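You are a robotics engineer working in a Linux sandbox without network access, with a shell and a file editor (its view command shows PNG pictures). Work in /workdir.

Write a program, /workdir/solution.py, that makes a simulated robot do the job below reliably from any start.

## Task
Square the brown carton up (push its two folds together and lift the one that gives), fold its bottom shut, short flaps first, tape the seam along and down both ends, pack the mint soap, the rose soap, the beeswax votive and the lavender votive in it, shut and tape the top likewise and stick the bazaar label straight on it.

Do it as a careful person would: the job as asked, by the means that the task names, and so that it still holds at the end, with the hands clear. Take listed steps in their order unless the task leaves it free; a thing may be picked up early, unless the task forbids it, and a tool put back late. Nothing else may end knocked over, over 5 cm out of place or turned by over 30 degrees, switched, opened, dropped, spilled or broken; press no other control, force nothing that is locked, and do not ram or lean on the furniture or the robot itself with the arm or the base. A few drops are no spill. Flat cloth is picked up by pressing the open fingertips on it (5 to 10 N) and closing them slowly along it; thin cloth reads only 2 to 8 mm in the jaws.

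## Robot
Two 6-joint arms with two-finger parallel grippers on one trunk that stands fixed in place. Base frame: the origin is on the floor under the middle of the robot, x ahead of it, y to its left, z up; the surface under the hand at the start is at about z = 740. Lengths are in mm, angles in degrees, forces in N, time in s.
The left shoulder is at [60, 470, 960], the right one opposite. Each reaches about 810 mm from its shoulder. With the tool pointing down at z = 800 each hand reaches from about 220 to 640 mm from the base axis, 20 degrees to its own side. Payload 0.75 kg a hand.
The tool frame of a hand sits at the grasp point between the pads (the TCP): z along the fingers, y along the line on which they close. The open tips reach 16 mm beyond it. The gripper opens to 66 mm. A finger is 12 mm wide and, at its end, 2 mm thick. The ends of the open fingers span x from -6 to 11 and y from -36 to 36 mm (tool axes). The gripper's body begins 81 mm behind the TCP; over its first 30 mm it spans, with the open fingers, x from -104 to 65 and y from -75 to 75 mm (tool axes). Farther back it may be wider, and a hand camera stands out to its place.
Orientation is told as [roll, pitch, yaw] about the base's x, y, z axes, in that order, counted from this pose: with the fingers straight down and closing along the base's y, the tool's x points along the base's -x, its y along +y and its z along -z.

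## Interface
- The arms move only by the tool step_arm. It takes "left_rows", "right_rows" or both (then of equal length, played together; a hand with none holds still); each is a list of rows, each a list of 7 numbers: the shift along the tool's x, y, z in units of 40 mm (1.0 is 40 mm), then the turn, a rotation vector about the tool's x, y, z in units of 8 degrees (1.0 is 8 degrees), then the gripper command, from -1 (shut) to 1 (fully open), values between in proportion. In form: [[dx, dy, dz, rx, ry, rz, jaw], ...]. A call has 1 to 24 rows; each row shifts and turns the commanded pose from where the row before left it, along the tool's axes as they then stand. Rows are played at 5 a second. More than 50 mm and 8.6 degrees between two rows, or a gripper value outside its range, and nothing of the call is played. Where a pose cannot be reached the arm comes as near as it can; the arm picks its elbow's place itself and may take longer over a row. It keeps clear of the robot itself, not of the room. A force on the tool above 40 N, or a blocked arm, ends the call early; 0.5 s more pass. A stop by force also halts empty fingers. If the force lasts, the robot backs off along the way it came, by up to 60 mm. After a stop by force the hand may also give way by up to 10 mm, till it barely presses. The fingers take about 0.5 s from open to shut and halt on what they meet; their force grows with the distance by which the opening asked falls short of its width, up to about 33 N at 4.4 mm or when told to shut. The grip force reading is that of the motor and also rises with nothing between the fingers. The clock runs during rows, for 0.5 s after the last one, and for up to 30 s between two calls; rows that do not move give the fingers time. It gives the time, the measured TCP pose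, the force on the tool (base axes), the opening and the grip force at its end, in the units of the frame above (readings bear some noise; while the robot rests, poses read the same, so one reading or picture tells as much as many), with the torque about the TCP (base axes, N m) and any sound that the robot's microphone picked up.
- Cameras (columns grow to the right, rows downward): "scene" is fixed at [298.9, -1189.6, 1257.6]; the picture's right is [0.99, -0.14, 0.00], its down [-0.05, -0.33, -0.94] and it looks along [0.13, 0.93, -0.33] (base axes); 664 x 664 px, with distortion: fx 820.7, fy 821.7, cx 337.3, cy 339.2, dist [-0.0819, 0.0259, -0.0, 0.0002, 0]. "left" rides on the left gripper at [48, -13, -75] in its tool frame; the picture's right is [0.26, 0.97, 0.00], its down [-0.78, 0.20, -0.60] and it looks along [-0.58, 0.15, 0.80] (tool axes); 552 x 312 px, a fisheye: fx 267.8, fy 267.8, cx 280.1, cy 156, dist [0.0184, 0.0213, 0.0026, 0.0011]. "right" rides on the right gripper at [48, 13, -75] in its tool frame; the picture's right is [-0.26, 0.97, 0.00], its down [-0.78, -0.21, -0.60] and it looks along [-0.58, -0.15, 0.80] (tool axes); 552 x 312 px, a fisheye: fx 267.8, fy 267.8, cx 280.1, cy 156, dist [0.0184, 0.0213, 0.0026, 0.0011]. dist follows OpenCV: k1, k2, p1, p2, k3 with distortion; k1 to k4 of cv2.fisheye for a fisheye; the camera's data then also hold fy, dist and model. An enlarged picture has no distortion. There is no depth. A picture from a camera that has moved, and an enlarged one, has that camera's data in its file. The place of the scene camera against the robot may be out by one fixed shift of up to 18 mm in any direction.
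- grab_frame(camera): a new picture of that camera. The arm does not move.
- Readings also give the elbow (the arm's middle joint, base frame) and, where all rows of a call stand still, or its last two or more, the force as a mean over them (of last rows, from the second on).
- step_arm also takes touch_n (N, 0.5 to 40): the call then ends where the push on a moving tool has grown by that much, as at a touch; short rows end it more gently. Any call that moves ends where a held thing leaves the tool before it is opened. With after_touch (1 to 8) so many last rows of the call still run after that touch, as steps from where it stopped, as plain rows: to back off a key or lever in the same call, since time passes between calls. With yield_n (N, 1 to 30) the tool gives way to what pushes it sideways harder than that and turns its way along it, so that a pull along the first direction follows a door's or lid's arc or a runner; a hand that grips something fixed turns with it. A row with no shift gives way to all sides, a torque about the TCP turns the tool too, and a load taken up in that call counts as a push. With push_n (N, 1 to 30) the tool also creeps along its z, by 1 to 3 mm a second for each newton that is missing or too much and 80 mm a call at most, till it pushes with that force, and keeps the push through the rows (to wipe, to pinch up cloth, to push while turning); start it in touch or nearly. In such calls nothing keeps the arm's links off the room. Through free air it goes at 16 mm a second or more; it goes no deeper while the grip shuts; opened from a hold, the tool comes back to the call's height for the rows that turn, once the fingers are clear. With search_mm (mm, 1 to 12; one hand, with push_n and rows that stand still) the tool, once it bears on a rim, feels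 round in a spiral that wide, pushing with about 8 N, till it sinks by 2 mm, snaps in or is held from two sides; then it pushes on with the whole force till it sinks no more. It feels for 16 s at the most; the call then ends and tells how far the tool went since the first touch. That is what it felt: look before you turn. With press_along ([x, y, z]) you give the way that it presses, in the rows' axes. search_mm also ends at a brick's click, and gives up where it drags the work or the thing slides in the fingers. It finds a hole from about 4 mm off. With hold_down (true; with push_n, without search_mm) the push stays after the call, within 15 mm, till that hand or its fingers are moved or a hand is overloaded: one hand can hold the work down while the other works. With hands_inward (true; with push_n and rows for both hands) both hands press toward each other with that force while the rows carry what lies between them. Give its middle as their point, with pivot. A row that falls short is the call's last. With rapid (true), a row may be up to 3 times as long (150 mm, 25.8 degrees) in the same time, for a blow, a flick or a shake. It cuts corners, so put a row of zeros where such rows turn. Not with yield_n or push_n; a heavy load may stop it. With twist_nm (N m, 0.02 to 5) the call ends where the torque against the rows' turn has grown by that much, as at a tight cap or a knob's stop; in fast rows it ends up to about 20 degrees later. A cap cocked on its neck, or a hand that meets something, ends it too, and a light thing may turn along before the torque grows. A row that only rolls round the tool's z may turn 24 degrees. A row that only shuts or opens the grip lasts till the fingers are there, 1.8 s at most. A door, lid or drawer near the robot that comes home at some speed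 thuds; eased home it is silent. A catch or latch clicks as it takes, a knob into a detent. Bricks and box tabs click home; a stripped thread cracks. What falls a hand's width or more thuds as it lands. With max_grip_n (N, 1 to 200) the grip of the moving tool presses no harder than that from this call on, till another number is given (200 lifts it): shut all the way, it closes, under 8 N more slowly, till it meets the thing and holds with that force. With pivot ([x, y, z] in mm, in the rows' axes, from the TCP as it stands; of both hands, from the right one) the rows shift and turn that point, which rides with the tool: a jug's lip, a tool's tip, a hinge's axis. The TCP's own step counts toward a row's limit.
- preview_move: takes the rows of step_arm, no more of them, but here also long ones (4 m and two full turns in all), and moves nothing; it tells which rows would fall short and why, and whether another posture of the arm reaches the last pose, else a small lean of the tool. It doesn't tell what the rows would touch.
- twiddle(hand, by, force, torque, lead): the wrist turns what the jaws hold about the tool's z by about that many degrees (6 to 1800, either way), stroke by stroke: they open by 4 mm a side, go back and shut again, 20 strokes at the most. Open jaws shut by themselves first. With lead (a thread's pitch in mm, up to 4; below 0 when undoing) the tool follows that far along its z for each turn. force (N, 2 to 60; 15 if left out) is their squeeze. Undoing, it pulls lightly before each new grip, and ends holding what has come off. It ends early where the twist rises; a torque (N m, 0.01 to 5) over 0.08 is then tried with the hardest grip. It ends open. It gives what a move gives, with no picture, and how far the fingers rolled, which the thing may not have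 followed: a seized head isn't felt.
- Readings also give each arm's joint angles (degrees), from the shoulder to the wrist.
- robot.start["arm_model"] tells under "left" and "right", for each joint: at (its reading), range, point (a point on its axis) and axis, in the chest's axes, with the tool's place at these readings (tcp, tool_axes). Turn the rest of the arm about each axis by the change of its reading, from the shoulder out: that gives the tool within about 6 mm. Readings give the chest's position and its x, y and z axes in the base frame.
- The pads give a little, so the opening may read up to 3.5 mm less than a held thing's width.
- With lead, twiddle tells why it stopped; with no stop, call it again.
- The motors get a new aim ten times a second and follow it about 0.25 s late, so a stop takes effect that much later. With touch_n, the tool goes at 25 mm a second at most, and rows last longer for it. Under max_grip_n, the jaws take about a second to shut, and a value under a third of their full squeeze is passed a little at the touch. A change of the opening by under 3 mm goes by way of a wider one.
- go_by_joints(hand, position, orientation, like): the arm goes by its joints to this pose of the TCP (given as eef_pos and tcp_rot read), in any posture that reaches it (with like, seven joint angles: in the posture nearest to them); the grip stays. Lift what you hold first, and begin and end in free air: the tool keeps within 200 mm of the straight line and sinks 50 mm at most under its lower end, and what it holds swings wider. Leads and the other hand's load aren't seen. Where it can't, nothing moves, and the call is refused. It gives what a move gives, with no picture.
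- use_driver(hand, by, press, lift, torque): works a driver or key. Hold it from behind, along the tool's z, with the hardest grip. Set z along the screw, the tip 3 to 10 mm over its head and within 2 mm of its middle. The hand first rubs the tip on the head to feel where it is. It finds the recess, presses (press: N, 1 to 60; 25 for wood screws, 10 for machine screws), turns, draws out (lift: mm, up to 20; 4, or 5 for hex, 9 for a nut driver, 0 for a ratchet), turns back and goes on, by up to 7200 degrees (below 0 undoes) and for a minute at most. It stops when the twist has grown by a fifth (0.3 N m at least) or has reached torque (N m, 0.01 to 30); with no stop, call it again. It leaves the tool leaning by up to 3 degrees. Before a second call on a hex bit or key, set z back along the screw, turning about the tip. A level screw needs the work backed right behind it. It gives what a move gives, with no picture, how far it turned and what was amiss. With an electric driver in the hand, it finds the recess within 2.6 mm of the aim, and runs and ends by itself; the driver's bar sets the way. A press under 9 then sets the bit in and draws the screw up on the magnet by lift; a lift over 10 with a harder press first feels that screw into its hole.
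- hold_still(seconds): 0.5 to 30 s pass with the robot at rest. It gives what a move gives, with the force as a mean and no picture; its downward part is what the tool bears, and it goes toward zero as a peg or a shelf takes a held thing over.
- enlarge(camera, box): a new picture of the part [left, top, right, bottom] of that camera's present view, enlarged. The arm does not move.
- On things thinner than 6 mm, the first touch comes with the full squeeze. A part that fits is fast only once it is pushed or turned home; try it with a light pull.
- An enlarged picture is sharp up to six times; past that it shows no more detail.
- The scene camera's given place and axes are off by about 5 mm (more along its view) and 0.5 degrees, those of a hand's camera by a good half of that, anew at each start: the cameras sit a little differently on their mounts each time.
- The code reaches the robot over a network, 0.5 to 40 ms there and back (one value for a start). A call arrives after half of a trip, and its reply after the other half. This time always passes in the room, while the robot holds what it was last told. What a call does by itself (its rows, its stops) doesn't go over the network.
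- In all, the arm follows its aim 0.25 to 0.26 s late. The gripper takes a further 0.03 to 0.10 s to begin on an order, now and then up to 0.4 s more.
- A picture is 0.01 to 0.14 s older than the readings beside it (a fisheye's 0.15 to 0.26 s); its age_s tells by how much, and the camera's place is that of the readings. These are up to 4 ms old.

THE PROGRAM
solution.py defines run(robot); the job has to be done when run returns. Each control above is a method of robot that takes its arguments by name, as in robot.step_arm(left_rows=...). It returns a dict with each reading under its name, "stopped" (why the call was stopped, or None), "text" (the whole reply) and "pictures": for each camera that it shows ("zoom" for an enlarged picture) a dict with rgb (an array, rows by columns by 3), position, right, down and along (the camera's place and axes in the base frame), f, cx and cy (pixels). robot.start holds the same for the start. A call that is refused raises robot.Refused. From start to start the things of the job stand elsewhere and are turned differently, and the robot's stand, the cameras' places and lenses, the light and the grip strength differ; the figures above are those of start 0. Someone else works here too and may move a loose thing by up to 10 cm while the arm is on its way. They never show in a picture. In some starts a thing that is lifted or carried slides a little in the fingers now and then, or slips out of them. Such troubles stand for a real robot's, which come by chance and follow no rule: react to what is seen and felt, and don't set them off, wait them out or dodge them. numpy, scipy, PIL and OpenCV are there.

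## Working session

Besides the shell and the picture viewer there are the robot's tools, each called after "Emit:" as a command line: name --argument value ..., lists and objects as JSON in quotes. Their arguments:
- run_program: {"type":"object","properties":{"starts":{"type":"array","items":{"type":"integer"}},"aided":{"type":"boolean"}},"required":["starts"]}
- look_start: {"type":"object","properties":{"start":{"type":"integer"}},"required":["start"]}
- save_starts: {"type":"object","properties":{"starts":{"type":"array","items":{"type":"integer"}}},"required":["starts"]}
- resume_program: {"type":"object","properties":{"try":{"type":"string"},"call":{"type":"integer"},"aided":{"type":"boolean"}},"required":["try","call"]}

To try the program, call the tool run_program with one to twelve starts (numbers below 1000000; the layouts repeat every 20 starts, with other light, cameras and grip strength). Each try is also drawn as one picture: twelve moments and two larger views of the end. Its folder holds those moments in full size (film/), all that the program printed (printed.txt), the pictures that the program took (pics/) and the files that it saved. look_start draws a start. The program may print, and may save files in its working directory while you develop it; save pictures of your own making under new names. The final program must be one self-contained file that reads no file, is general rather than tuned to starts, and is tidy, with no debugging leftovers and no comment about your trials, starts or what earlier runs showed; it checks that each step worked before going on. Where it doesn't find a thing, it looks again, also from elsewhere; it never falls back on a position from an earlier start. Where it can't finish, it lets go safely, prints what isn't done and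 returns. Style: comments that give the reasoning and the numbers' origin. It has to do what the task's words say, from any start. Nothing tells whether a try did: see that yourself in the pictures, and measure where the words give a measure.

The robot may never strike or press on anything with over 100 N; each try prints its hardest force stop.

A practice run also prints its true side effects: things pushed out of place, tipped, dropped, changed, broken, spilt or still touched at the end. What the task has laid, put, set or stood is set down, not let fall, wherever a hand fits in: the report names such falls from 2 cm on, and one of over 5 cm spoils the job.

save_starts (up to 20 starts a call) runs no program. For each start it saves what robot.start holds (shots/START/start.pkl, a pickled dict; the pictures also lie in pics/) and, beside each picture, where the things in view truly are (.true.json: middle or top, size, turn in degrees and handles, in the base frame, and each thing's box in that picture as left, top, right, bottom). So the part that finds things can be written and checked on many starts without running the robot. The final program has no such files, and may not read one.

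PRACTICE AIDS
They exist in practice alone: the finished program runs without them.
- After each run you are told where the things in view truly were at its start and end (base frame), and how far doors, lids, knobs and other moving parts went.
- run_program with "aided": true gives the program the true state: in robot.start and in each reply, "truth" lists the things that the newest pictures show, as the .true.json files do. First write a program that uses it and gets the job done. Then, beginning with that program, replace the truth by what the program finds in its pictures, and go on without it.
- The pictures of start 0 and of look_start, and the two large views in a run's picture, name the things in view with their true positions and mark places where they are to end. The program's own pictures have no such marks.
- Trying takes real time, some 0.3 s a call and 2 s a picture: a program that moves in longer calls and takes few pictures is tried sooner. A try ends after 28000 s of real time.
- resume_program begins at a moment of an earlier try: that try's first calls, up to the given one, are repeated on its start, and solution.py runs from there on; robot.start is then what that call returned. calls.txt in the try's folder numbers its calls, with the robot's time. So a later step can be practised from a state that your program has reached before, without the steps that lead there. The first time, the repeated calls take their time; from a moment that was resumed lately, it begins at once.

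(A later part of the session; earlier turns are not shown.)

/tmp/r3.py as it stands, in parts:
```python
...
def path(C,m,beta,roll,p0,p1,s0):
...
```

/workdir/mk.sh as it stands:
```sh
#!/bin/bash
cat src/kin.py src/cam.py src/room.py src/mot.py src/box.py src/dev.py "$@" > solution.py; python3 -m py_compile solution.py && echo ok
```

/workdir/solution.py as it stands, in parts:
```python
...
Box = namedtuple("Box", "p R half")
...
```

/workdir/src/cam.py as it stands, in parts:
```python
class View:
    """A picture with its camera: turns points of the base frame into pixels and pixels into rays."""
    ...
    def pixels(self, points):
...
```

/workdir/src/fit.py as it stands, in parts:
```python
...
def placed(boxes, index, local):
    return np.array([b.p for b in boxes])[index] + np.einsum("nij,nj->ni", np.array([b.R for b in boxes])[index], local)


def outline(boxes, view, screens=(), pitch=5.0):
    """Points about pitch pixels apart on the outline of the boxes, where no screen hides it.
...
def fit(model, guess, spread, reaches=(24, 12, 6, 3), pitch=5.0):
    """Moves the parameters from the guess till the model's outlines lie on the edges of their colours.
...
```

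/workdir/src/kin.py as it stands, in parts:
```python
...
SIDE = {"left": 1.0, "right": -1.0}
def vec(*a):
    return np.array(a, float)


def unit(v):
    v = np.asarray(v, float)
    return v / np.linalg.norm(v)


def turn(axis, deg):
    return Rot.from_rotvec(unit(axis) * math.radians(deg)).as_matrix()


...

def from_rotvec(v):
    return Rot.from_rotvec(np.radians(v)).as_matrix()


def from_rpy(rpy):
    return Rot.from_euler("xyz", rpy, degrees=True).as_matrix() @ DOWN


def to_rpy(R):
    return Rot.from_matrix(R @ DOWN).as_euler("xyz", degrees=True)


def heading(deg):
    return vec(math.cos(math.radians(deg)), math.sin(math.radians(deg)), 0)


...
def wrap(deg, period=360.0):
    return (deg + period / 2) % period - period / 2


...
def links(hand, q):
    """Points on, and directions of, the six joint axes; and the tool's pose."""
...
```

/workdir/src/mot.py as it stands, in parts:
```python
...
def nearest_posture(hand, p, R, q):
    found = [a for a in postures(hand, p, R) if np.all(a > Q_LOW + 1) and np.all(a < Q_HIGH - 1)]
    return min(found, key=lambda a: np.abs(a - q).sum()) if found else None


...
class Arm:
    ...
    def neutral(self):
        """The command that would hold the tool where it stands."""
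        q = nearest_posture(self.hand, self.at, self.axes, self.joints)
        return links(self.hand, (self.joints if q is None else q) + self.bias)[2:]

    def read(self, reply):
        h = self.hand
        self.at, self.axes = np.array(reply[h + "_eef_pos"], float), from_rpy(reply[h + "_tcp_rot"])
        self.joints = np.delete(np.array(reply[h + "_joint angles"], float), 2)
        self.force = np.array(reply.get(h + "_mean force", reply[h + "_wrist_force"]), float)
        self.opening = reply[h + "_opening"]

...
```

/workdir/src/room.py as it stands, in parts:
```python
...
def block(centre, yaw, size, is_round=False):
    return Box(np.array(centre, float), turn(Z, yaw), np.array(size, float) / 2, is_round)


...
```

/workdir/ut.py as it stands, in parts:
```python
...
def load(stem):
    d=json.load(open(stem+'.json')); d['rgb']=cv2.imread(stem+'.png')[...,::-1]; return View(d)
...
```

```bash
cd /workdir && cat > src/col.py <<'E'


# Hue, saturation and the play in hue of each colour, once the table's grey is made neutral.
COLOURS = {"carton": (33, 0.43, 14), "mint soap": (130, 0.26, 35), "rose soap": (342, 0.24, 22),
           "beeswax votive": (47, 0.60, 9), "lavender votive": (270, 0.30, 28), "red": (2, 0.62, 14),
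           "tape": (30, 0.72, 9)}


def balanced(rgb):
    """The picture with its colour cast taken out, judged by its nearly grey parts."""
    rgb = rgb.astype(np.float32)
    some = rgb[::4, ::4].reshape(-1, 3)
    some = some[(some.max(1) > 90) & (some.max(1) < 245) & (some.min(1) > 0.85 * some.max(1))]
    if len(some) < 200:
        return rgb
    return rgb / np.median(some / some.mean(1, keepdims=True), 0)


def colour(view, name):
    """How well each pixel matches a colour, from 0 to 1; NaN where the robot's own fingers are."""
    hue, saturation, play = COLOURS[name]
    h, s, v = cv2.split(cv2.cvtColor(balanced(view.rgb) / 255, cv2.COLOR_RGB2HSV))
    match = np.clip((s / saturation - 0.25) / 0.6, 0, 1) * np.exp(-(wrap(h - hue) / play) ** 4) * np.clip(v / 0.1 - 1, 0, 1)
    return np.where(view.blind, np.nan, match).astype(np.float32)
E
cat > lib.py <<'E'
import json,glob,pickle,sys,copy
for f in ('kin','cam','room','mot','box','fit','col'): exec(open(f'/workdir/src/{f}.py').read())
np.set_printoptions(suppress=True,linewidth=200,precision=1)
def truth(s):
    T={}
    for f in glob.glob(f'/workdir/shots/{s}/pics/*.true.json'):
        d=json.load(open(f))
        for t in (d if isinstance(d,list) else d['things']): T[t['name']]=t
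    return T
def draw(view,groups,k=1.0,pitch=4):
    im=cv2.resize(view.rgb[...,::-1],None,fx=k,fy=k,interpolation=cv2.INTER_CUBIC).copy()
    for boxes in groups:
        i,l,n=outline(boxes,view,(),pitch)
        if len(i):
            for p in view.pixels(placed(boxes,i,l)): cv2.circle(im,tuple(int(a) for a in ((p+.5)*k-.5)*8),6,(255,0,0),-1,cv2.LINE_AA,3)
    return im
def grid(ims,cols):
    ims=list(ims); ims+=[0*ims[0]]*(-len(ims)%cols); cv2.imwrite('/workdir/pics/a.png',np.vstack([np.hstack(ims[i:i+cols]) for i in range(0,len(ims),cols)]))
def flat_boxes(F,az):
    u=heading(az); P=lambda a,z:vec(*(F+u*a)[:2],z); tilt=turn(Z,az)@turn(Y,-2)
    return [Box(P(110,741.7),turn(Z,az),vec(110,126,1.7)),Box(P(295,744.3),tilt,vec(75,122,1.7)),Box(P(75,748),tilt,vec(75,122,1.7)),Box(P(260,750.7),turn(Z,az),vec(110,126,1.7))]
def good_boxes(n,p,yaw):
    if 'soap' in n: return [block(vec(*(p+heading(yaw+90)*a)[:2],753),yaw,(44,20,25)) for a in (-24.5,24.5)],[block(vec(*p[:2],753),yaw,(47,28,27))]
    return [block(vec(*p[:2],771),0,(48,48,10),True)],[block(vec(*p[:2],753),0,(48,48,25),True)]
E
cat > /tmp/c4.py <<'E'
import sys; sys.path.insert(0,'/workdir')
from lib import *
import time
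res={}
for run in sys.argv[1:]:
    st,out=pickle.load(open(f'runs/{run}/cal.pkl','rb')); T={}
    for h,p,r in out: T.update({t['name']:t for t in r['truth']})
    az=T['brown carton inside']['yaw']; F=np.array(T['brown carton back wall']['centre'])-heading(az)*260
    blind={h:cv2.dilate((np.array([p['rgb'] for hh,p,r in out if hh==h]).max((0,3))<150).astype(np.uint8),np.ones((3,3)))>0 for h in SIDE}
    G={'carton':(flat_boxes(F,az),[])}; G.update({n:good_boxes(n,np.array(T[n]['centre']),T[n]['yaw']) for n in COLOURS if n in T})
    ims=[]; t0=time.time()
    for h,pic,r in out:
        v=View(pic); v.blind=blind[h]; C={n:colour(v,n) for n in G}; tc=np.array(r[h+'_eef_pos'])
        def cam(x):
            w=copy.copy(v); D=from_rotvec(x[3:]); w.p=tc+x[:3]+D@(v.p-tc); w.R=D@v.R; return w
        def model(x):
            w=cam(x); return [(w,C[n],G[n][0],G[n][1]+[b for m in G if m!=n and m!='carton' for b in G[m][0]+G[m][1]]) for n in G]
        x,share,n,cov=fit(model,np.zeros(6),[10]*3+[4]*3,reaches=(36,20,10,5,3))
        q=np.delete(r[h+'_joint angles'],2); res.setdefault(run,[]).append((h,q,x,cov,share,n)); 
        print(h[0],q.round().astype(int),x,'%.2f'%share,n,np.sqrt(np.diag(cov)))
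        ims.append(draw(cam(x),[g[0] for g in G.values()],.7))
    print(time.time()-t0)
    if run==sys.argv[1]: grid(ims[::2],5)
pickle.dump(res,open('/tmp/poses.pkl','wb'))
E
python3 /tmp/c4.py 065_start13 065_start4 | head -39
```

```text
Traceback (most recent call last):
  File "/tmp/c4.py", line 13, in <module>
    v=View(pic); v.blind=blind[h]; C={n:colour(v,n) for n in G}; tc=np.array(r[h+'_eef_pos'])
                                                                             ~^^^^^^^^^^^^^^
KeyError: 'left_eef_pos'
```

View /workdir/pics/a.png

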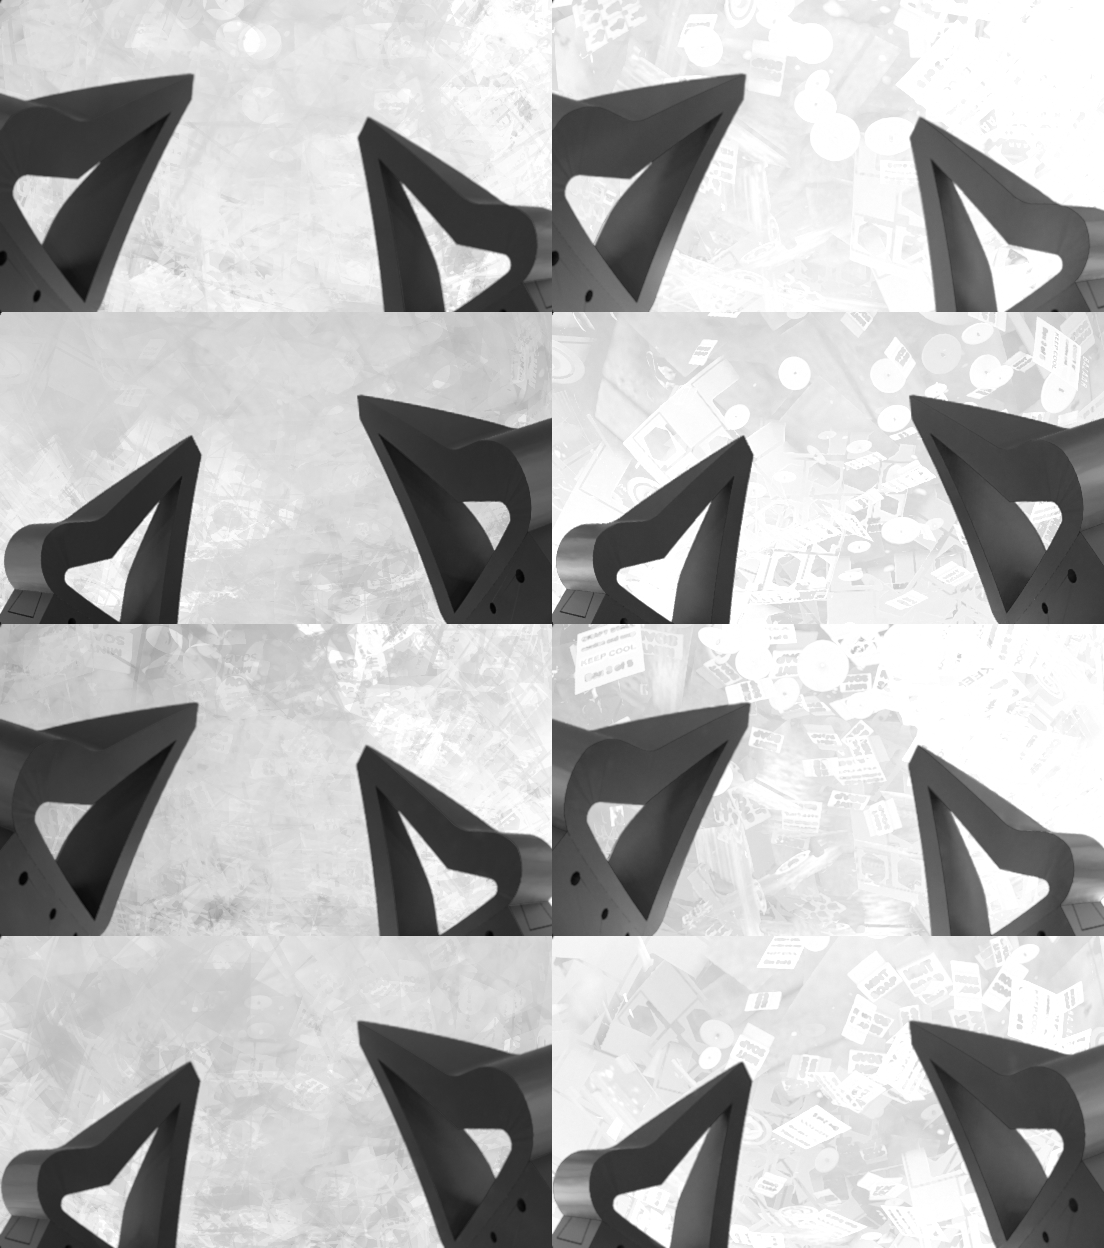

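```bash
cd /workdir && cat >> lib.py <<'E'
def records(run):
    f=open(glob.glob(f'/workdir/runs/{run}*')[-1]+'/rec.pkl','rb')
    while True:
        try: yield pickle.load(f)
        except EOFError: return
def caldata(run):
    st,out=pickle.load(open(f'/workdir/runs/{run}/cal.pkl','rb')); last=st; R=[]
    for n,name,k,r in records(run):
        if 'left_eef_pos' in r: last=r
        if name=='grab_frame': R.append(last)
    return st,[(h,p,{**a,**r}) for (h,p,r),a in zip(out,R)]
E
sed -i "s/st,out=pickle.load(open(f'runs\/{run}\/cal.pkl','rb'))/st,out=caldata(run)/" /tmp/c4.py; python3 /tmp/c4.py 065_start13 065_start4 > /tmp/o.txt; head -39 /tmp/o.txt
```

```text
l [19 13 88  0 80 19] [ 6.6 -5.4 -2.1 -2.3  0.6  2.9] 0.93 85 [5.3 2.8 3.7 0.7 1.3 0.3]
r [54 27 64  0 90 54] [ 2.5 -0.5  3.7  0.4  2.2  0.9] 0.87 195 [1.1 1.5 0.8 0.2 0.2 0.1]
l [ 30  33  62   3  82 -42] [ 0.1 -3.9 -0.3 -3.3 -0.4  2.3] 0.81 131 [1.5 0.7 0.9 0.2 0.3 0.1]
l [ 73  24  97 -50  55  24] [-2.2 -1.  -3.6 -2.4  2.4  2. ] 0.89 128 [0.6 1.2 2.  0.2 0.3 0.3]
l [ 42  29  63   2  90 -32] [-0.3 -4.3 -2.4 -3.4  0.3  1.9] 0.89 158 [1.5 0.7 1.2 0.2 0.3 0.1]
l [ 47  36  65  -5  96 -31] [ 0.  -5.1 -3.7 -2.8  1.   2.2] 0.91 211 [1.2 0.7 1.  0.2 0.4 0.1]
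l [ 33   9 108  34  36 -38] [ 6.9  1.6  5.6 -2.6  0.5  3.9] 0.89 133 [1.7 1.6 2.1 0.3 0.4 0.3]
l [ 16  37  73  38  83 -99] [ 2.5 -3.6  4.7 -2.6 -0.7  3.8] 0.85 170 [1.3 0.8 0.6 0.1 0.2 0.2]
l [ 49  12 112   5  47 -31] [ 0.8 -4.7  2.6 -2.7  0.9  3.7] 0.87 191 [0.6 0.5 0.9 0.1 0.2 0.1]
l [ 40  18  73   2  82 -99] [-2.3 -4.4 -2.  -4.   0.7  2. ] 0.93 143 [3.1 1.2 2.2 0.3 0.6 0.2]
l [54 37 49 13 60 69] [ 0.2 -1.2  0.1 -2.9  1.3  1.9] 0.88 149 [3.3 2.8 1.8 0.4 0.6 0.2]
l [ 82  14 118 -77  62 -60] [ -3.7   5.6 -10.1  -1.7   3.3   1.7] 0.84 174 [0.8 0.9 1.2 0.1 0.2 0.1]
l [ 25  13  90  26  65 -88] [ 0.3 -3.4  4.4 -3.4 -0.4  3.3] 0.92 165 [2.  0.9 1.  0.2 0.3 0.1]
l [ 38  14  82  18  77 -65] [-0.8 -5.9  2.  -3.4  0.4  2.8] 0.92 133 [3.7 1.2 2.1 0.2 0.6 0.2]
l [   9   48   56   45   95 -111] [ 2.8 -2.   7.3 -2.7 -0.6  3.6] 0.80 159 [1.2 0.9 0.8 0.1 0.2 0.2]
l [  32  -29  139    8   33 -106] [-1.  -2.9  2.1 -4.   0.2  2.8] 0.87 137 [1.8 1.4 2.7 0.2 0.4 0.2]
l [ 21  29  83  52 103 -29] [ 6.1 -4.1  0.4 -2.   0.4  3.5] 0.99 125 [2.4 0.9 2.5 0.2 0.5 0.1]
l [ 66  23 100 -79  31 -72] [ 1.6  5.6 -3.7 -2.5  4.6  1.5] 0.94 175 [2.7 1.  2.3 0.2 0.7 0.1]
l [ 55  -2 120 -23  41  44] [ 0.2  0.6  1.  -3.1  1.9  2.6] 0.84 185 [0.9 0.7 1.2 0.1 0.2 0.1]
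l [ 36  27  93  16  29 -40] [ 3.3  2.4  4.  -3.1 -0.6  3.6] 0.90 122 [1.7 1.  1.1 0.3 0.4 0.2]
r [ 57  -4 120 -36  32  47] [-1.1 -4.7 -0.2 -0.3  1.1 -0.6] 0.89 167 [2.2 1.9 1.3 0.2 0.4 0.2]
r [49 21 76 24 54 66] [ 4.5 -2.7  4.3  0.7  1.2  0.7] 0.88 212 [2.2 1.6 1.6 0.2 0.5 0.1]
r [62 28 80 -8 76  8] [-2.4 -2.3  0.1  0.4  1.8  0.5] 0.80 208 [0.5 1.2 0.8 0.1 0.2 0.1]
r [45 26 72 32 67 93] [ 4.1 -0.5  3.2  0.9  0.9  0.7] 0.87 132 [2.7 1.8 1.9 0.3 0.6 0.1]
r [59 13 80 -2 84 46] [1.9 0.2 6.9 0.3 2.5 0.8] 0.95 160 [1.4 2.7 1.5 0.4 0.3 0.2]
r [ 15   2 108  34  55 -71] [-0.   2.8  1.   1.5  0.5  0.5] 0.91 136 [3.4 3.3 2.2 0.4 0.4 0.3]
r [ 28  24  81  18  54 -44] [-2.2  2.6  1.4  0.7  0.9  0.3] 0.94 129 [2.7 2.2 2.8 0.6 0.4 0.3]
r [  20   42   45   -2   97 -132] [-0.5 -2.6 -2.1  1.7  1.8  0.8] 0.88 171 [1.2 1.  1.7 0.2 0.3 0.1]
r [ 71  30  88 -53  59  25] [ 1.8 -6.7 -3.7 -0.6  1.6 -0.3] 0.85 117 [0.9 1.6 2.2 0.2 0.5 0.2]
r [  69   -8  120  -62   39 -104] [ 7.1 -9.6 -1.2 -0.8  1.5 -0.7] 0.92 189 [2.3 2.  2.6 0.2 0.5 0.1]
r [ 23   5 103  20  71 -95] [1.1 0.6 1.6 1.6 1.4 0.8] 0.95 158 [2.1 2.8 1.5 0.3 0.4 0.1]
r [ 44  29  67   9  74 -32] [ 1.2 -1.6  1.2  1.1  2.   0.9] 0.87 181 [2.1 1.6 1.  0.2 0.4 0.2]
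r [  21   39   64    6   78 -100] [-4.9 -5.5  2.3  1.8  0.4  0.6] 0.77 168 [1.1 0.7 1.3 0.2 0.4 0.1]
r [52 28 86  2 65 53] [1.  1.1 3.7 0.3 2.1 0.3] 0.90 181 [0.4 1.2 0.5 0.2 0.1 0.1]
r [ 55  27  82 -38  75  -2] [ 1.  -0.2 -3.2  0.1  2.7 -0. ] 0.91 124 [2.8 3.5 1.6 0.4 0.7 0.4]
r [ 41  29  80 -37  63 -91] [-2.3 -8.2 -3.6 -0.1  1.9 -0.2] 1.00 76 [2.2 2.4 1.4 0.6 0.6 0.2]
r [ 24  12  94   5  74 -76] [ 2.8 -5.2 -0.1  1.9  2.4  0.7] 0.86 179 [2.2 0.8 0.8 0.2 0.5 0.1]
r [ 68  47  37  -9  96 103] [ 1.7 -0.9  2.5 -0.2  1.8  0.9] 0.82 154 [1.  1.  1.6 0.1 0.3 0.2]
16.671462297439575
```

View /workdir/pics/a.png

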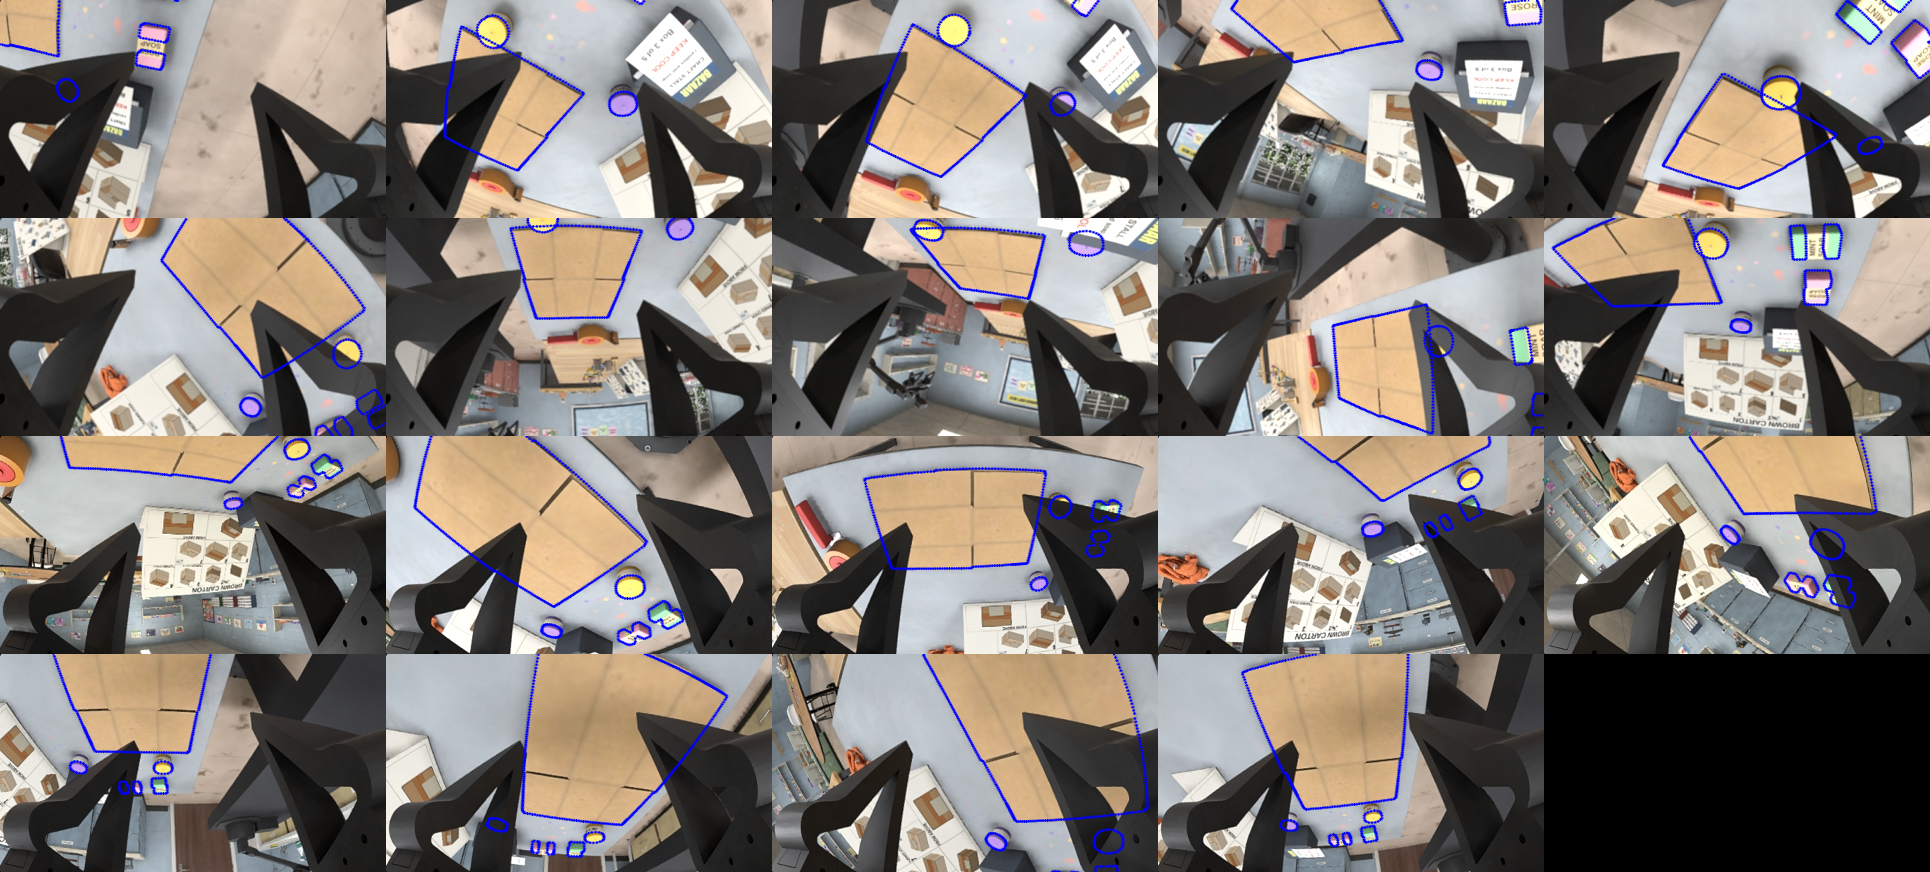

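```bash
cd /workdir && cat > /tmp/c5.py <<'E'
import sys; sys.path.insert(0,'/workdir')
from lib import *
res=pickle.load(open('/tmp/poses.pkl','rb'))
def design(h,q,parts):
    pts,dirs,p,R=links(h,q); J=np.vstack([np.cross(dirs,p-pts).T*math.pi/180,dirs.T]); cols=[];sp=[]
    cam=p+R@vec(48,-13*SIDE[h],-75)
    # gravity torque (Nm) about each joint
    masses=[((pts[1]+pts[2])/2,.8,2),((pts[2]+pts[3])/2,.7,4),(pts[3]+R[:,2]*80,.8,6)]
    tau=np.array([sum(np.cross(dirs[j],c-pts[j])@(-Z*9.8*m)/1000 for c,m,k in masses if j<k) for j in range(6)])
    if 'q' in parts: cols+=list(J.T); sp+=[3]*6
    if 'c' in parts:
        cols+=[np.r_[R[:,i],0,0,0] for i in range(3)]+[np.r_[np.cross(R[:,i],p-cam)*math.pi/180,R[:,i]] for i in range(3)]; sp+=[3]*3+[.5]*3
    if 'b' in parts:
        cols+=[np.r_[e,0,0,0] for e in np.eye(3)]+[np.r_[np.cross(e,p-pts[0])*math.pi/180,e] for e in np.eye(3)[:2]]; sp+=[5]*3+[1]*2
    if 'g' in parts: cols+=[J[:,j]*tau[j] for j in (1,2,3,4)]; sp+=[.3,.5,1.5,1.5]
    if 's' in parts: cols+=[J[:,j]*(q[j]-(45,20,90,0,60,0)[j])/57 for j in range(6)]; sp+=[1]*6
    if 'l' in parts: cols+=[np.r_[unit(pts[2]-pts[1]),0,0,0],np.r_[unit(pts[3]-pts[2]),0,0,0]]; sp+=[5,5]
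    return np.array(cols).T,np.array(sp)
if __name__=='__main__':
  np.set_printoptions(precision=2)
  for parts in ('q','qc','qcg','qcb','qcs','qcl','qcbg','qcbgs'):
    print('==',parts)
    for run,D in res.items():
      for h in SIDE:
        d=[a for a in D if a[0]==h and a[4]>.7]; A=[design(h,a[1],parts)[0] for a in d]; sp=design(h,d[0][1],parts)[1]
        W=[np.linalg.inv(np.linalg.cholesky(a[3]+np.diag([.5]*3+[.005]*3))) for a in d]
        M=np.vstack([w@a for w,a in zip(W,A)]+[np.diag(1/sp)]); y=np.concatenate([w@a[2] for w,a in zip(W,d)]+[0*sp])
        x=np.linalg.lstsq(M,y,rcond=None)[0]; r=np.array([a[2]-m@x for a,m in zip(d,A)])
        print(run[4:],h[0],len(d),'chi %.2f'%np.sqrt(np.mean((M@x-y)**2)),'mm %.1f deg %.2f'%(np.sqrt((r[:,:3]**2).sum(1).mean()),np.sqrt((r[:,3:]**2).sum(1).mean())),x if parts in('q','qcg','qcb','qcbg') else '')
E
python3 /tmp/c5.py
```

```text
== q
start13 l 19 chi 1.66 mm 3.7 deg 0.72 [-0.76 -0.43  0.63  2.87 -1.84  1.06]
start13 r 19 chi 1.77 mm 4.7 deg 0.68 [-0.68 -0.27  0.27  1.75  0.48 -1.67]
start4 l 19 chi 1.72 mm 4.4 deg 0.95 [ 1.61 -0.22  0.18 -2.87 -1.26  0.18]
start4 r 19 chi 1.63 mm 4.9 deg 0.74 [ 0.96  0.47 -0.29 -2.13 -0.32  3.47]
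== qc
start13 l 19 chi 1.15 mm 3.4 deg 0.64 
start13 r 19 chi 1.35 mm 4.3 deg 0.67 
start4 l 19 chi 1.50 mm 4.3 deg 0.94 
start4 r 19 chi 1.18 mm 4.2 deg 0.70 
== qcg
start13 l 19 chi 1.05 mm 3.2 deg 0.64 [-0.75 -1.03  0.52  2.88 -1.76  1.04 -1.64  0.59  1.46 -0.32 -0.12 -0.03  0.05  0.15  0.08 -0.3 ]
start13 r 19 chi 1.30 mm 4.2 deg 0.66 [-0.69  0.28 -0.16  1.66  0.61 -1.47  0.34  2.14 -0.89 -0.04 -0.2  -0.09 -0.02  0.01 -0.17  0.5 ]
start4 l 19 chi 1.27 mm 4.3 deg 0.86 [ 1.52 -0.59 -0.66 -2.81 -1.26  0.08 -0.13 -0.09  1.57  0.23 -0.11  0.    0.03  0.27  1.26  0.46]
start4 r 19 chi 1.14 mm 4.2 deg 0.69 [ 0.93  0.2  -0.1  -2.21 -0.37  3.56  0.15  2.99  0.84  0.07 -0.    0.03  0.02 -0.03 -0.24 -0.22]
== qcb
start13 l 19 chi 0.82 mm 3.1 deg 0.61 [-0.96 -0.05  0.26  2.82 -1.7   0.84 -3.32  1.02  2.13 -0.32  0.08 -0.03 -4.9   2.17 -0.64 -0.31 -0.09]
start13 r 19 chi 1.02 mm 3.3 deg 0.51 [-0.4   0.18 -0.02  1.49  0.62 -1.25  0.77  3.03 -1.01  0.09 -0.24 -0.1   4.12 -2.54  1.82  0.4   0.49]
start4 l 19 chi 0.91 mm 3.4 deg 0.70 [ 0.92 -1.39 -0.23 -3.02 -0.95 -0.45 -1.08  0.79 -0.06  0.15 -0.05  0.   -5.63 -2.79 -1.59  0.62  1.18]
start4 r 19 chi 1.12 mm 4.1 deg 0.68 [ 0.84  0.94 -0.39 -2.27 -0.4   3.48  0.03  2.63  0.87  0.05  0.06  0.04 -1.47 -0.02  0.3   0.38 -0.27]
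== qcs
start13 l 19 chi 1.01 mm 3.2 deg 0.64 
start13 r 19 chi 1.30 mm 4.2 deg 0.66 
start4 l 19 chi 1.22 mm 4.3 deg 0.83 
start4 r 19 chi 1.11 mm 4.1 deg 0.68 
== qcl
start13 l 19 chi 0.95 mm 2.8 deg 0.61 
start13 r 19 chi 1.33 mm 4.2 deg 0.66 
start4 l 19 chi 1.35 mm 4.2 deg 0.91 
start4 r 19 chi 1.16 mm 4.1 deg 0.69 
== qcbg
start13 l 19 chi 0.79 mm 3.1 deg 0.61 [-0.97 -0.7   0.44  2.8  -1.63  0.83 -3.07  1.02  0.93 -0.31  0.04 -0.03 -4.25  1.22 -2.29 -0.01  0.18  0.02 -0.01 -0.48 -0.3 ]
start13 r 19 chi 0.99 mm 3.3 deg 0.50 [-0.41  0.54  0.02  1.49  0.67 -1.25  0.63  3.05 -1.34  0.1  -0.26 -0.1   3.4  -3.11  2.03  0.32  0.57 -0.03 -0.09 -0.27  0.24]
start4 l 19 chi 0.90 mm 3.4 deg 0.71 [ 0.91 -1.45 -0.19 -3.02 -0.98 -0.47 -1.09  0.83  0.14  0.15 -0.04  0.   -5.48 -3.09 -1.57  0.52  1.1   0.02  0.02  0.2   0.09]
start4 r 19 chi 1.10 mm 4.1 deg 0.68 [ 0.84  0.44 -0.04 -2.29 -0.31  3.47  0.2   2.63 -0.65  0.06  0.04  0.04 -0.85  0.7  -2.03  0.27 -0.11  0.02 -0.07 -0.36 -0.4 ]
== qcbgs
start13 l 19 chi 0.74 mm 3.0 deg 0.60 
start13 r 19 chi 0.96 mm 3.3 deg 0.50 
start4 l 19 chi 0.81 mm 3.2 deg 0.67 
start4 r 19 chi 1.02 mm 4.0 deg 0.65 
```

```bash
cd /workdir
cat > /tmp/c6.py <<'E'
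import sys; sys.path.insert(0,'/workdir')
from lib import *
P={h:[] for h in SIDE}; ims=[]
for s in range(20):
    st=pickle.load(open(f'shots/{s}/start.pkl','rb'))
    for h in SIDE:
        v=View(st['pictures'][h]); g=cv2.resize(v.rgb.max(-1),None,fx=4,fy=4,interpolation=cv2.INTER_CUBIC); R=from_rpy(st[h+'_tcp_rot']); p=np.array(st[h+'_eef_pos'])
        if s<2: print(h,R.T@(v.p-p),(R.T@v.R).round(3).tolist(),v.f,v.c,st['chest position'],st['chest axes'])
        row=[]
        for y in (-1,1):
            c=v.pixels(p+R@vec(6,y*st[h+'_opening']/2,16)); c4=((c+.5)*4-.5); i=c4.round().astype(int)
            im=cv2.cvtColor(g[i[1]-60:i[1]+60,i[0]-60:i[0]+60],cv2.COLOR_GRAY2BGR); cv2.circle(im,(60,60),2,(0,0,255),-1)
            c2=(v.pixels(p+R@vec(-6,y*st[h+'_opening']/2,16))-c)*4+60; cv2.circle(im,tuple(c2.astype(int)),2,(0,255,0),-1); ims.append(im)
grid([ims[s*4+k] for k in range(4) for s in range(14)],14)
E
python3 /tmp/c6.py
```

```text
left [ 48.2 -12.6 -74.5] [[0.255, -0.775, -0.578], [0.967, 0.203, 0.153], [-0.001, -0.598, 0.801]] [267.8 267.8] [280.1 156. ] [0.1, -0.0, 960.0] [[1.0, -0.0004, 0.0], [0.0004, 1.0, 0.0], [0.0, 0.0, 1.0]]
right [ 48.2  12.3 -75.3] [[-0.257, -0.774, -0.578], [0.966, -0.206, -0.153], [-0.001, -0.598, 0.801]] [267.8 267.8] [280.1 156. ] [0.1, -0.0, 960.0] [[1.0, -0.0004, 0.0], [0.0004, 1.0, 0.0], [0.0, 0.0, 1.0]]
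left [ 48.  -13.3 -74.8] [[0.257, -0.775, -0.577], [0.966, 0.207, 0.153], [0.001, -0.597, 0.802]] [267.8 267.8] [280.1 156. ] [0.1, -0.1, 960.0] [[1.0, -0.0004, 0.0], [0.0004, 1.0, 0.0], [0.0, 0.0, 1.0]]
right [ 48.5  13.1 -75.8] [[-0.255, -0.776, -0.577], [0.967, -0.204, -0.152], [0.0, -0.597, 0.802]] [267.8 267.8] [280.1 156. ] [0.1, -0.1, 960.0] [[1.0, -0.0004, 0.0], [0.0004, 1.0, 0.0], [0.0, 0.0, 1.0]]
```

View /workdir/pics/a.png

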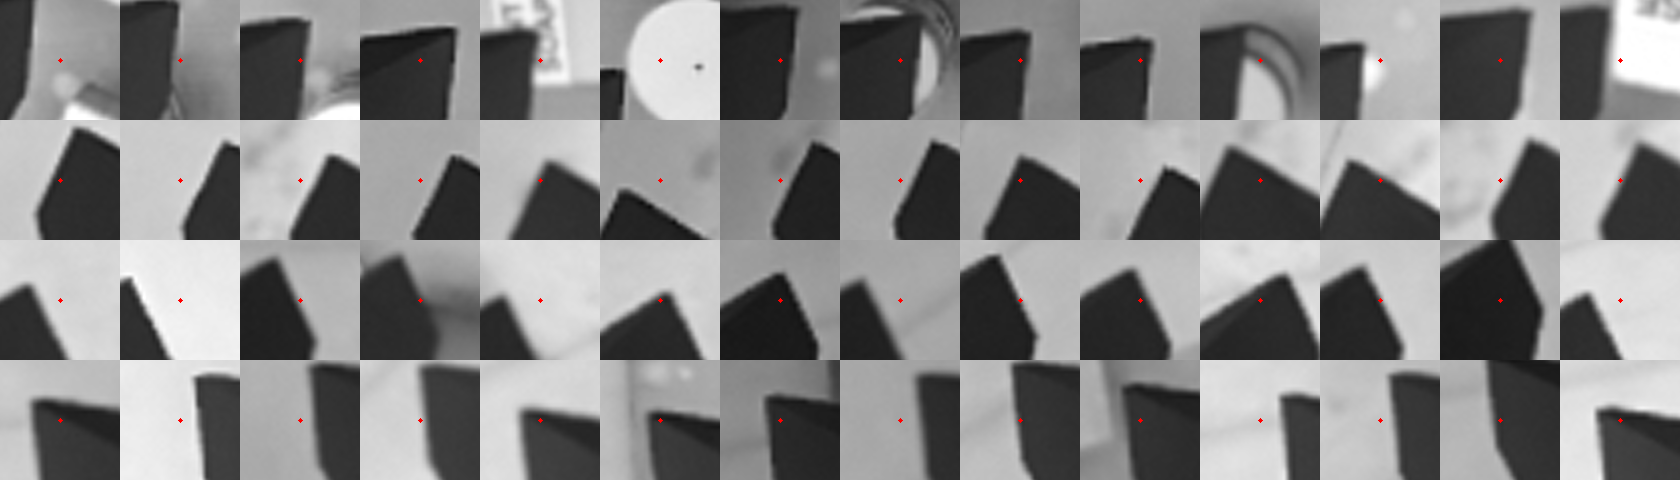

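```bash
cd /workdir && python3 - <<'E'
s=open('src/kin.py').read()
a=s.index('def turn('); b=s.index('def from_rpy')
s=s[:a]+'''def from_rotvec(v):
    return cv2.Rodrigues(np.radians(v))[0]


def rotvec(R):
    return np.degrees(Rot.from_matrix(R).as_rotvec() if np.trace(R) < 0 else cv2.Rodrigues(R)[0].ravel())


def turn(axis, deg):
    return from_rotvec(axis * (deg / math.hypot(*axis)))


'''+s[b:]
open('src/kin.py','w').write(s)
E
cat > /tmp/c7.py <<'E'
import sys; sys.path.insert(0,'/workdir')
from lib import *
import time
np.set_printoptions(precision=2)
def flat2(F,az,g):
    u=heading(az); P=lambda a,z:vec(*(F+u*a)[:2],z); tilt=turn(Z,az)@turn(Y,-2); e,w=g[0],g[1]
    return [Box(P(110,741.7),turn(Z,az),vec(110+e,126+w,1.7)),Box(P(295,744.3),tilt,vec(75+e,122+w,1.7)),Box(P(75,748),tilt,vec(75+e,122+w,1.7)),Box(P(260,750.7),turn(Z,az),vec(110+e,126+w,1.7))]
for run in sys.argv[2:]:
    st,out=caldata(run); T={}
    for h,p,r in out: T.update({t['name']:t for t in r['truth']})
    az=T['brown carton inside']['yaw']; F=np.array(T['brown carton back wall']['centre'])-heading(az)*260
    blind={h:cv2.dilate((np.array([p['rgb'] for hh,p,r in out if hh==h]).max((0,3))<150).astype(np.uint8),np.ones((3,3)))>0 for h in SIDE}
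    names=[n for n in COLOURS if n in T]; D=[]
    for h,pic,r in out:
        v=View(pic); v.blind=blind[h]; p,R=np.array(r[h+'_eef_pos']),from_rpy(r[h+'_tcp_rot']); q=nearest_posture(h,p,R,np.delete(r[h+'_joint angles'],2))
        D.append((h,v,q,R.T@(v.p-p),R.T@v.R,{n:colour(v,n) for n in names+['carton']}))
    def cam(d,x):
        h,v,q,mp,mR,_=d; a=x[:19] if h=='left' else x[19:38]; pts,_,p,R=links(h,q+a[:6]); w=copy.copy(v); B=from_rotvec(vec(a[15],a[16],0))
        p=p+unit(pts[2]-pts[1])*a[17]+unit(pts[3]-pts[2])*a[18]
        p=pts[0]+B@(p-pts[0])+a[12:15]; R=B@R; w.p=p+R@(mp+a[6:9]); w.R=R@from_rotvec(a[9:12])@mR; return w
    def things(x):
        G={'carton':(flat2(F+vec(x[38],x[39],0),az+x[40],x[41:43]),[])}; G.update({n:good_boxes(n,np.array(T[n]['centre']),T[n]['yaw']) for n in names}); return G
    def model(x):
        G=things(x); return [(w,d[5][n],G[n][0],G[n][1]+[b for m in G if m!=n and m!='carton' for b in G[m][0]+G[m][1]]) for d in D for w in [cam(d,x)] for n in G]
    for mode in sys.argv[1].split(','):
        arm=[1.5,.7,.7,3,2,3]+[2.5]*3+[.4]*3+[5 if 'b' in mode else .01]*3+[1 if 't' in mode else .01]*2+[4 if 'l' in mode else .01]*2; t0=time.time()
        x,share,n,cov=fit(model,np.zeros(43),arm*2+[1,1,.4,2,2],reaches=(24,10,5,3),pitch=8)
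        res=[]
        for d in D:
            G=things(x); w0=cam(d,x)
            def one(y):
                w=copy.copy(w0); w.R=w0.R@from_rotvec(y); return [(w,d[5][n],G[n][0],G[n][1]) for n in G]
            res.append(fit(one,np.zeros(3),[1]*3,reaches=(4,3))[0])
        print(run,mode,'share %.3f'%share,n,'rot res',np.std(res,0),'geo',x[38:],round(time.time()-t0)); print('  L',x[:19]); print('  R',x[19:38])
E
python3 /tmp/c7.py q,b,l,bt 065_start13 065_start4
```

```text
065_start13 q share 0.864 3689 rot res [0.16 0.15 0.14] geo [ 0.1  -2.22 -0.2   0.    0.  ] 24
  L [-0.66 -0.83  1.07  2.85 -1.77  1.07 -1.08  0.36  2.43 -0.4  -0.2  -0.02 -0.    0.    0.   -0.    0.   -0.   -0.  ]
  R [-0.58 -0.01  0.06  1.5   0.57 -1.25  0.37  2.31 -0.06 -0.1  -0.24 -0.06  0.    0.   -0.    0.    0.    0.    0.  ]
065_start13 b share 0.866 3699 rot res [0.1  0.14 0.1 ] geo [ 0.19  0.16 -0.12  0.    0.  ] 23
  L [-0.86 -0.33  0.33  2.83 -1.64  0.85 -2.21  1.39  2.91 -0.28 -0.08 -0.04 -4.29  1.65  0.26 -0.   -0.    0.   -0.  ]
  R [-0.49 -0.19  0.22  1.56  0.65 -1.22  0.51  2.24 -0.41 -0.07 -0.28 -0.07  2.09  0.9  -1.24  0.    0.   -0.   -0.  ]
065_start13 l share 0.889 3804 rot res [0.12 0.15 0.12] geo [ 0.14 -1.27 -0.19  0.    0.  ] 23
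  L [-0.73 -0.45  0.57  2.87 -1.79  0.91 -1.84  0.83  1.66 -0.33 -0.11 -0.03 -0.    0.   -0.   -0.    0.   -1.55 -2.59]
  R [-0.56 -0.15  0.14  1.52  0.68 -1.21  0.28  2.44 -0.09 -0.06 -0.25 -0.07  0.    0.   -0.    0.    0.   -0.57  1.78]
065_start13 bt share 0.901 3839 rot res [0.13 0.13 0.09] geo [ 0.14 -2.   -0.1   0.    0.  ] 27
  L [-0.78  0.04  0.36  2.83 -1.72  0.88 -3.25  1.    2.65 -0.34  0.05 -0.02 -3.82  3.62 -2.71 -0.53 -0.3   0.   -0.  ]
  R [-0.45 -0.13  0.11  1.47  0.62 -1.25  0.74  2.53 -0.36 -0.01 -0.28 -0.07  2.72 -1.14 -0.21  0.18  0.32 -0.    0.  ]
065_start4 q share 0.818 3731 rot res [0.17 0.13 0.24] geo [ 1.83 -1.39 -0.61  0.    0.  ] 20
  L [ 1.6  -0.04 -0.01 -3.09 -1.26  0.17  0.41 -2.72  0.59 -0.11 -0.19  0.05 -0.    0.   -0.   -0.    0.   -0.   -0.  ]
  R [ 0.92  0.31 -0.26 -2.27 -0.28  3.74  0.33  4.08  1.45  0.15  0.02 -0.02 -0.   -0.   -0.    0.    0.   -0.   -0.  ]
065_start4 b share 0.868 3966 rot res [0.1  0.09 0.21] geo [ 1.79 -1.53 -0.54  0.    0.  ] 21
  L [ 1.06 -0.15 -0.35 -3.07 -1.1  -0.32 -1.34  0.15 -0.86  0.08  0.08  0.01 -7.14 -1.71 -3.92 -0.    0.   -0.   -0.  ]
  R [ 0.85  0.27 -0.4  -2.3  -0.2   3.66  0.43  3.69  1.1   0.12 -0.01 -0.02 -1.2  -0.07 -1.51  0.   -0.   -0.   -0.  ]
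065_start4 l share 0.825 3776 rot res [0.16 0.13 0.23] geo [ 1.69 -1.82 -0.63  0.    0.  ] 20
  L [ 1.58  0.04 -0.22 -3.07 -1.21  0.08 -0.32 -1.93 -0.16 -0.05 -0.12  0.04 -0.   -0.   -0.   -0.    0.   -1.97 -0.58]
  R [ 0.93  0.26 -0.31 -2.28 -0.29  3.75  0.26  3.79  1.17  0.1   0.03 -0.02 -0.    0.   -0.    0.    0.   -1.3  -0.17]
065_start4 bt share 0.877 4000 rot res [0.1  0.08 0.19] geo [ 1.64 -1.77 -0.6   0.    0.  ] 20
  L [ 1.1  -0.71 -0.27 -3.09 -1.04 -0.33 -1.2  -0.09 -0.46  0.01  0.03  0.02 -4.89 -1.75 -1.06  0.27  0.75 -0.   -0.  ]
  R [ 0.74  0.7  -0.44 -2.27 -0.28  3.67  0.23  3.21  0.79  0.02  0.06 -0.01 -3.7   0.56 -3.75  0.21 -0.59 -0.   -0.  ]
```

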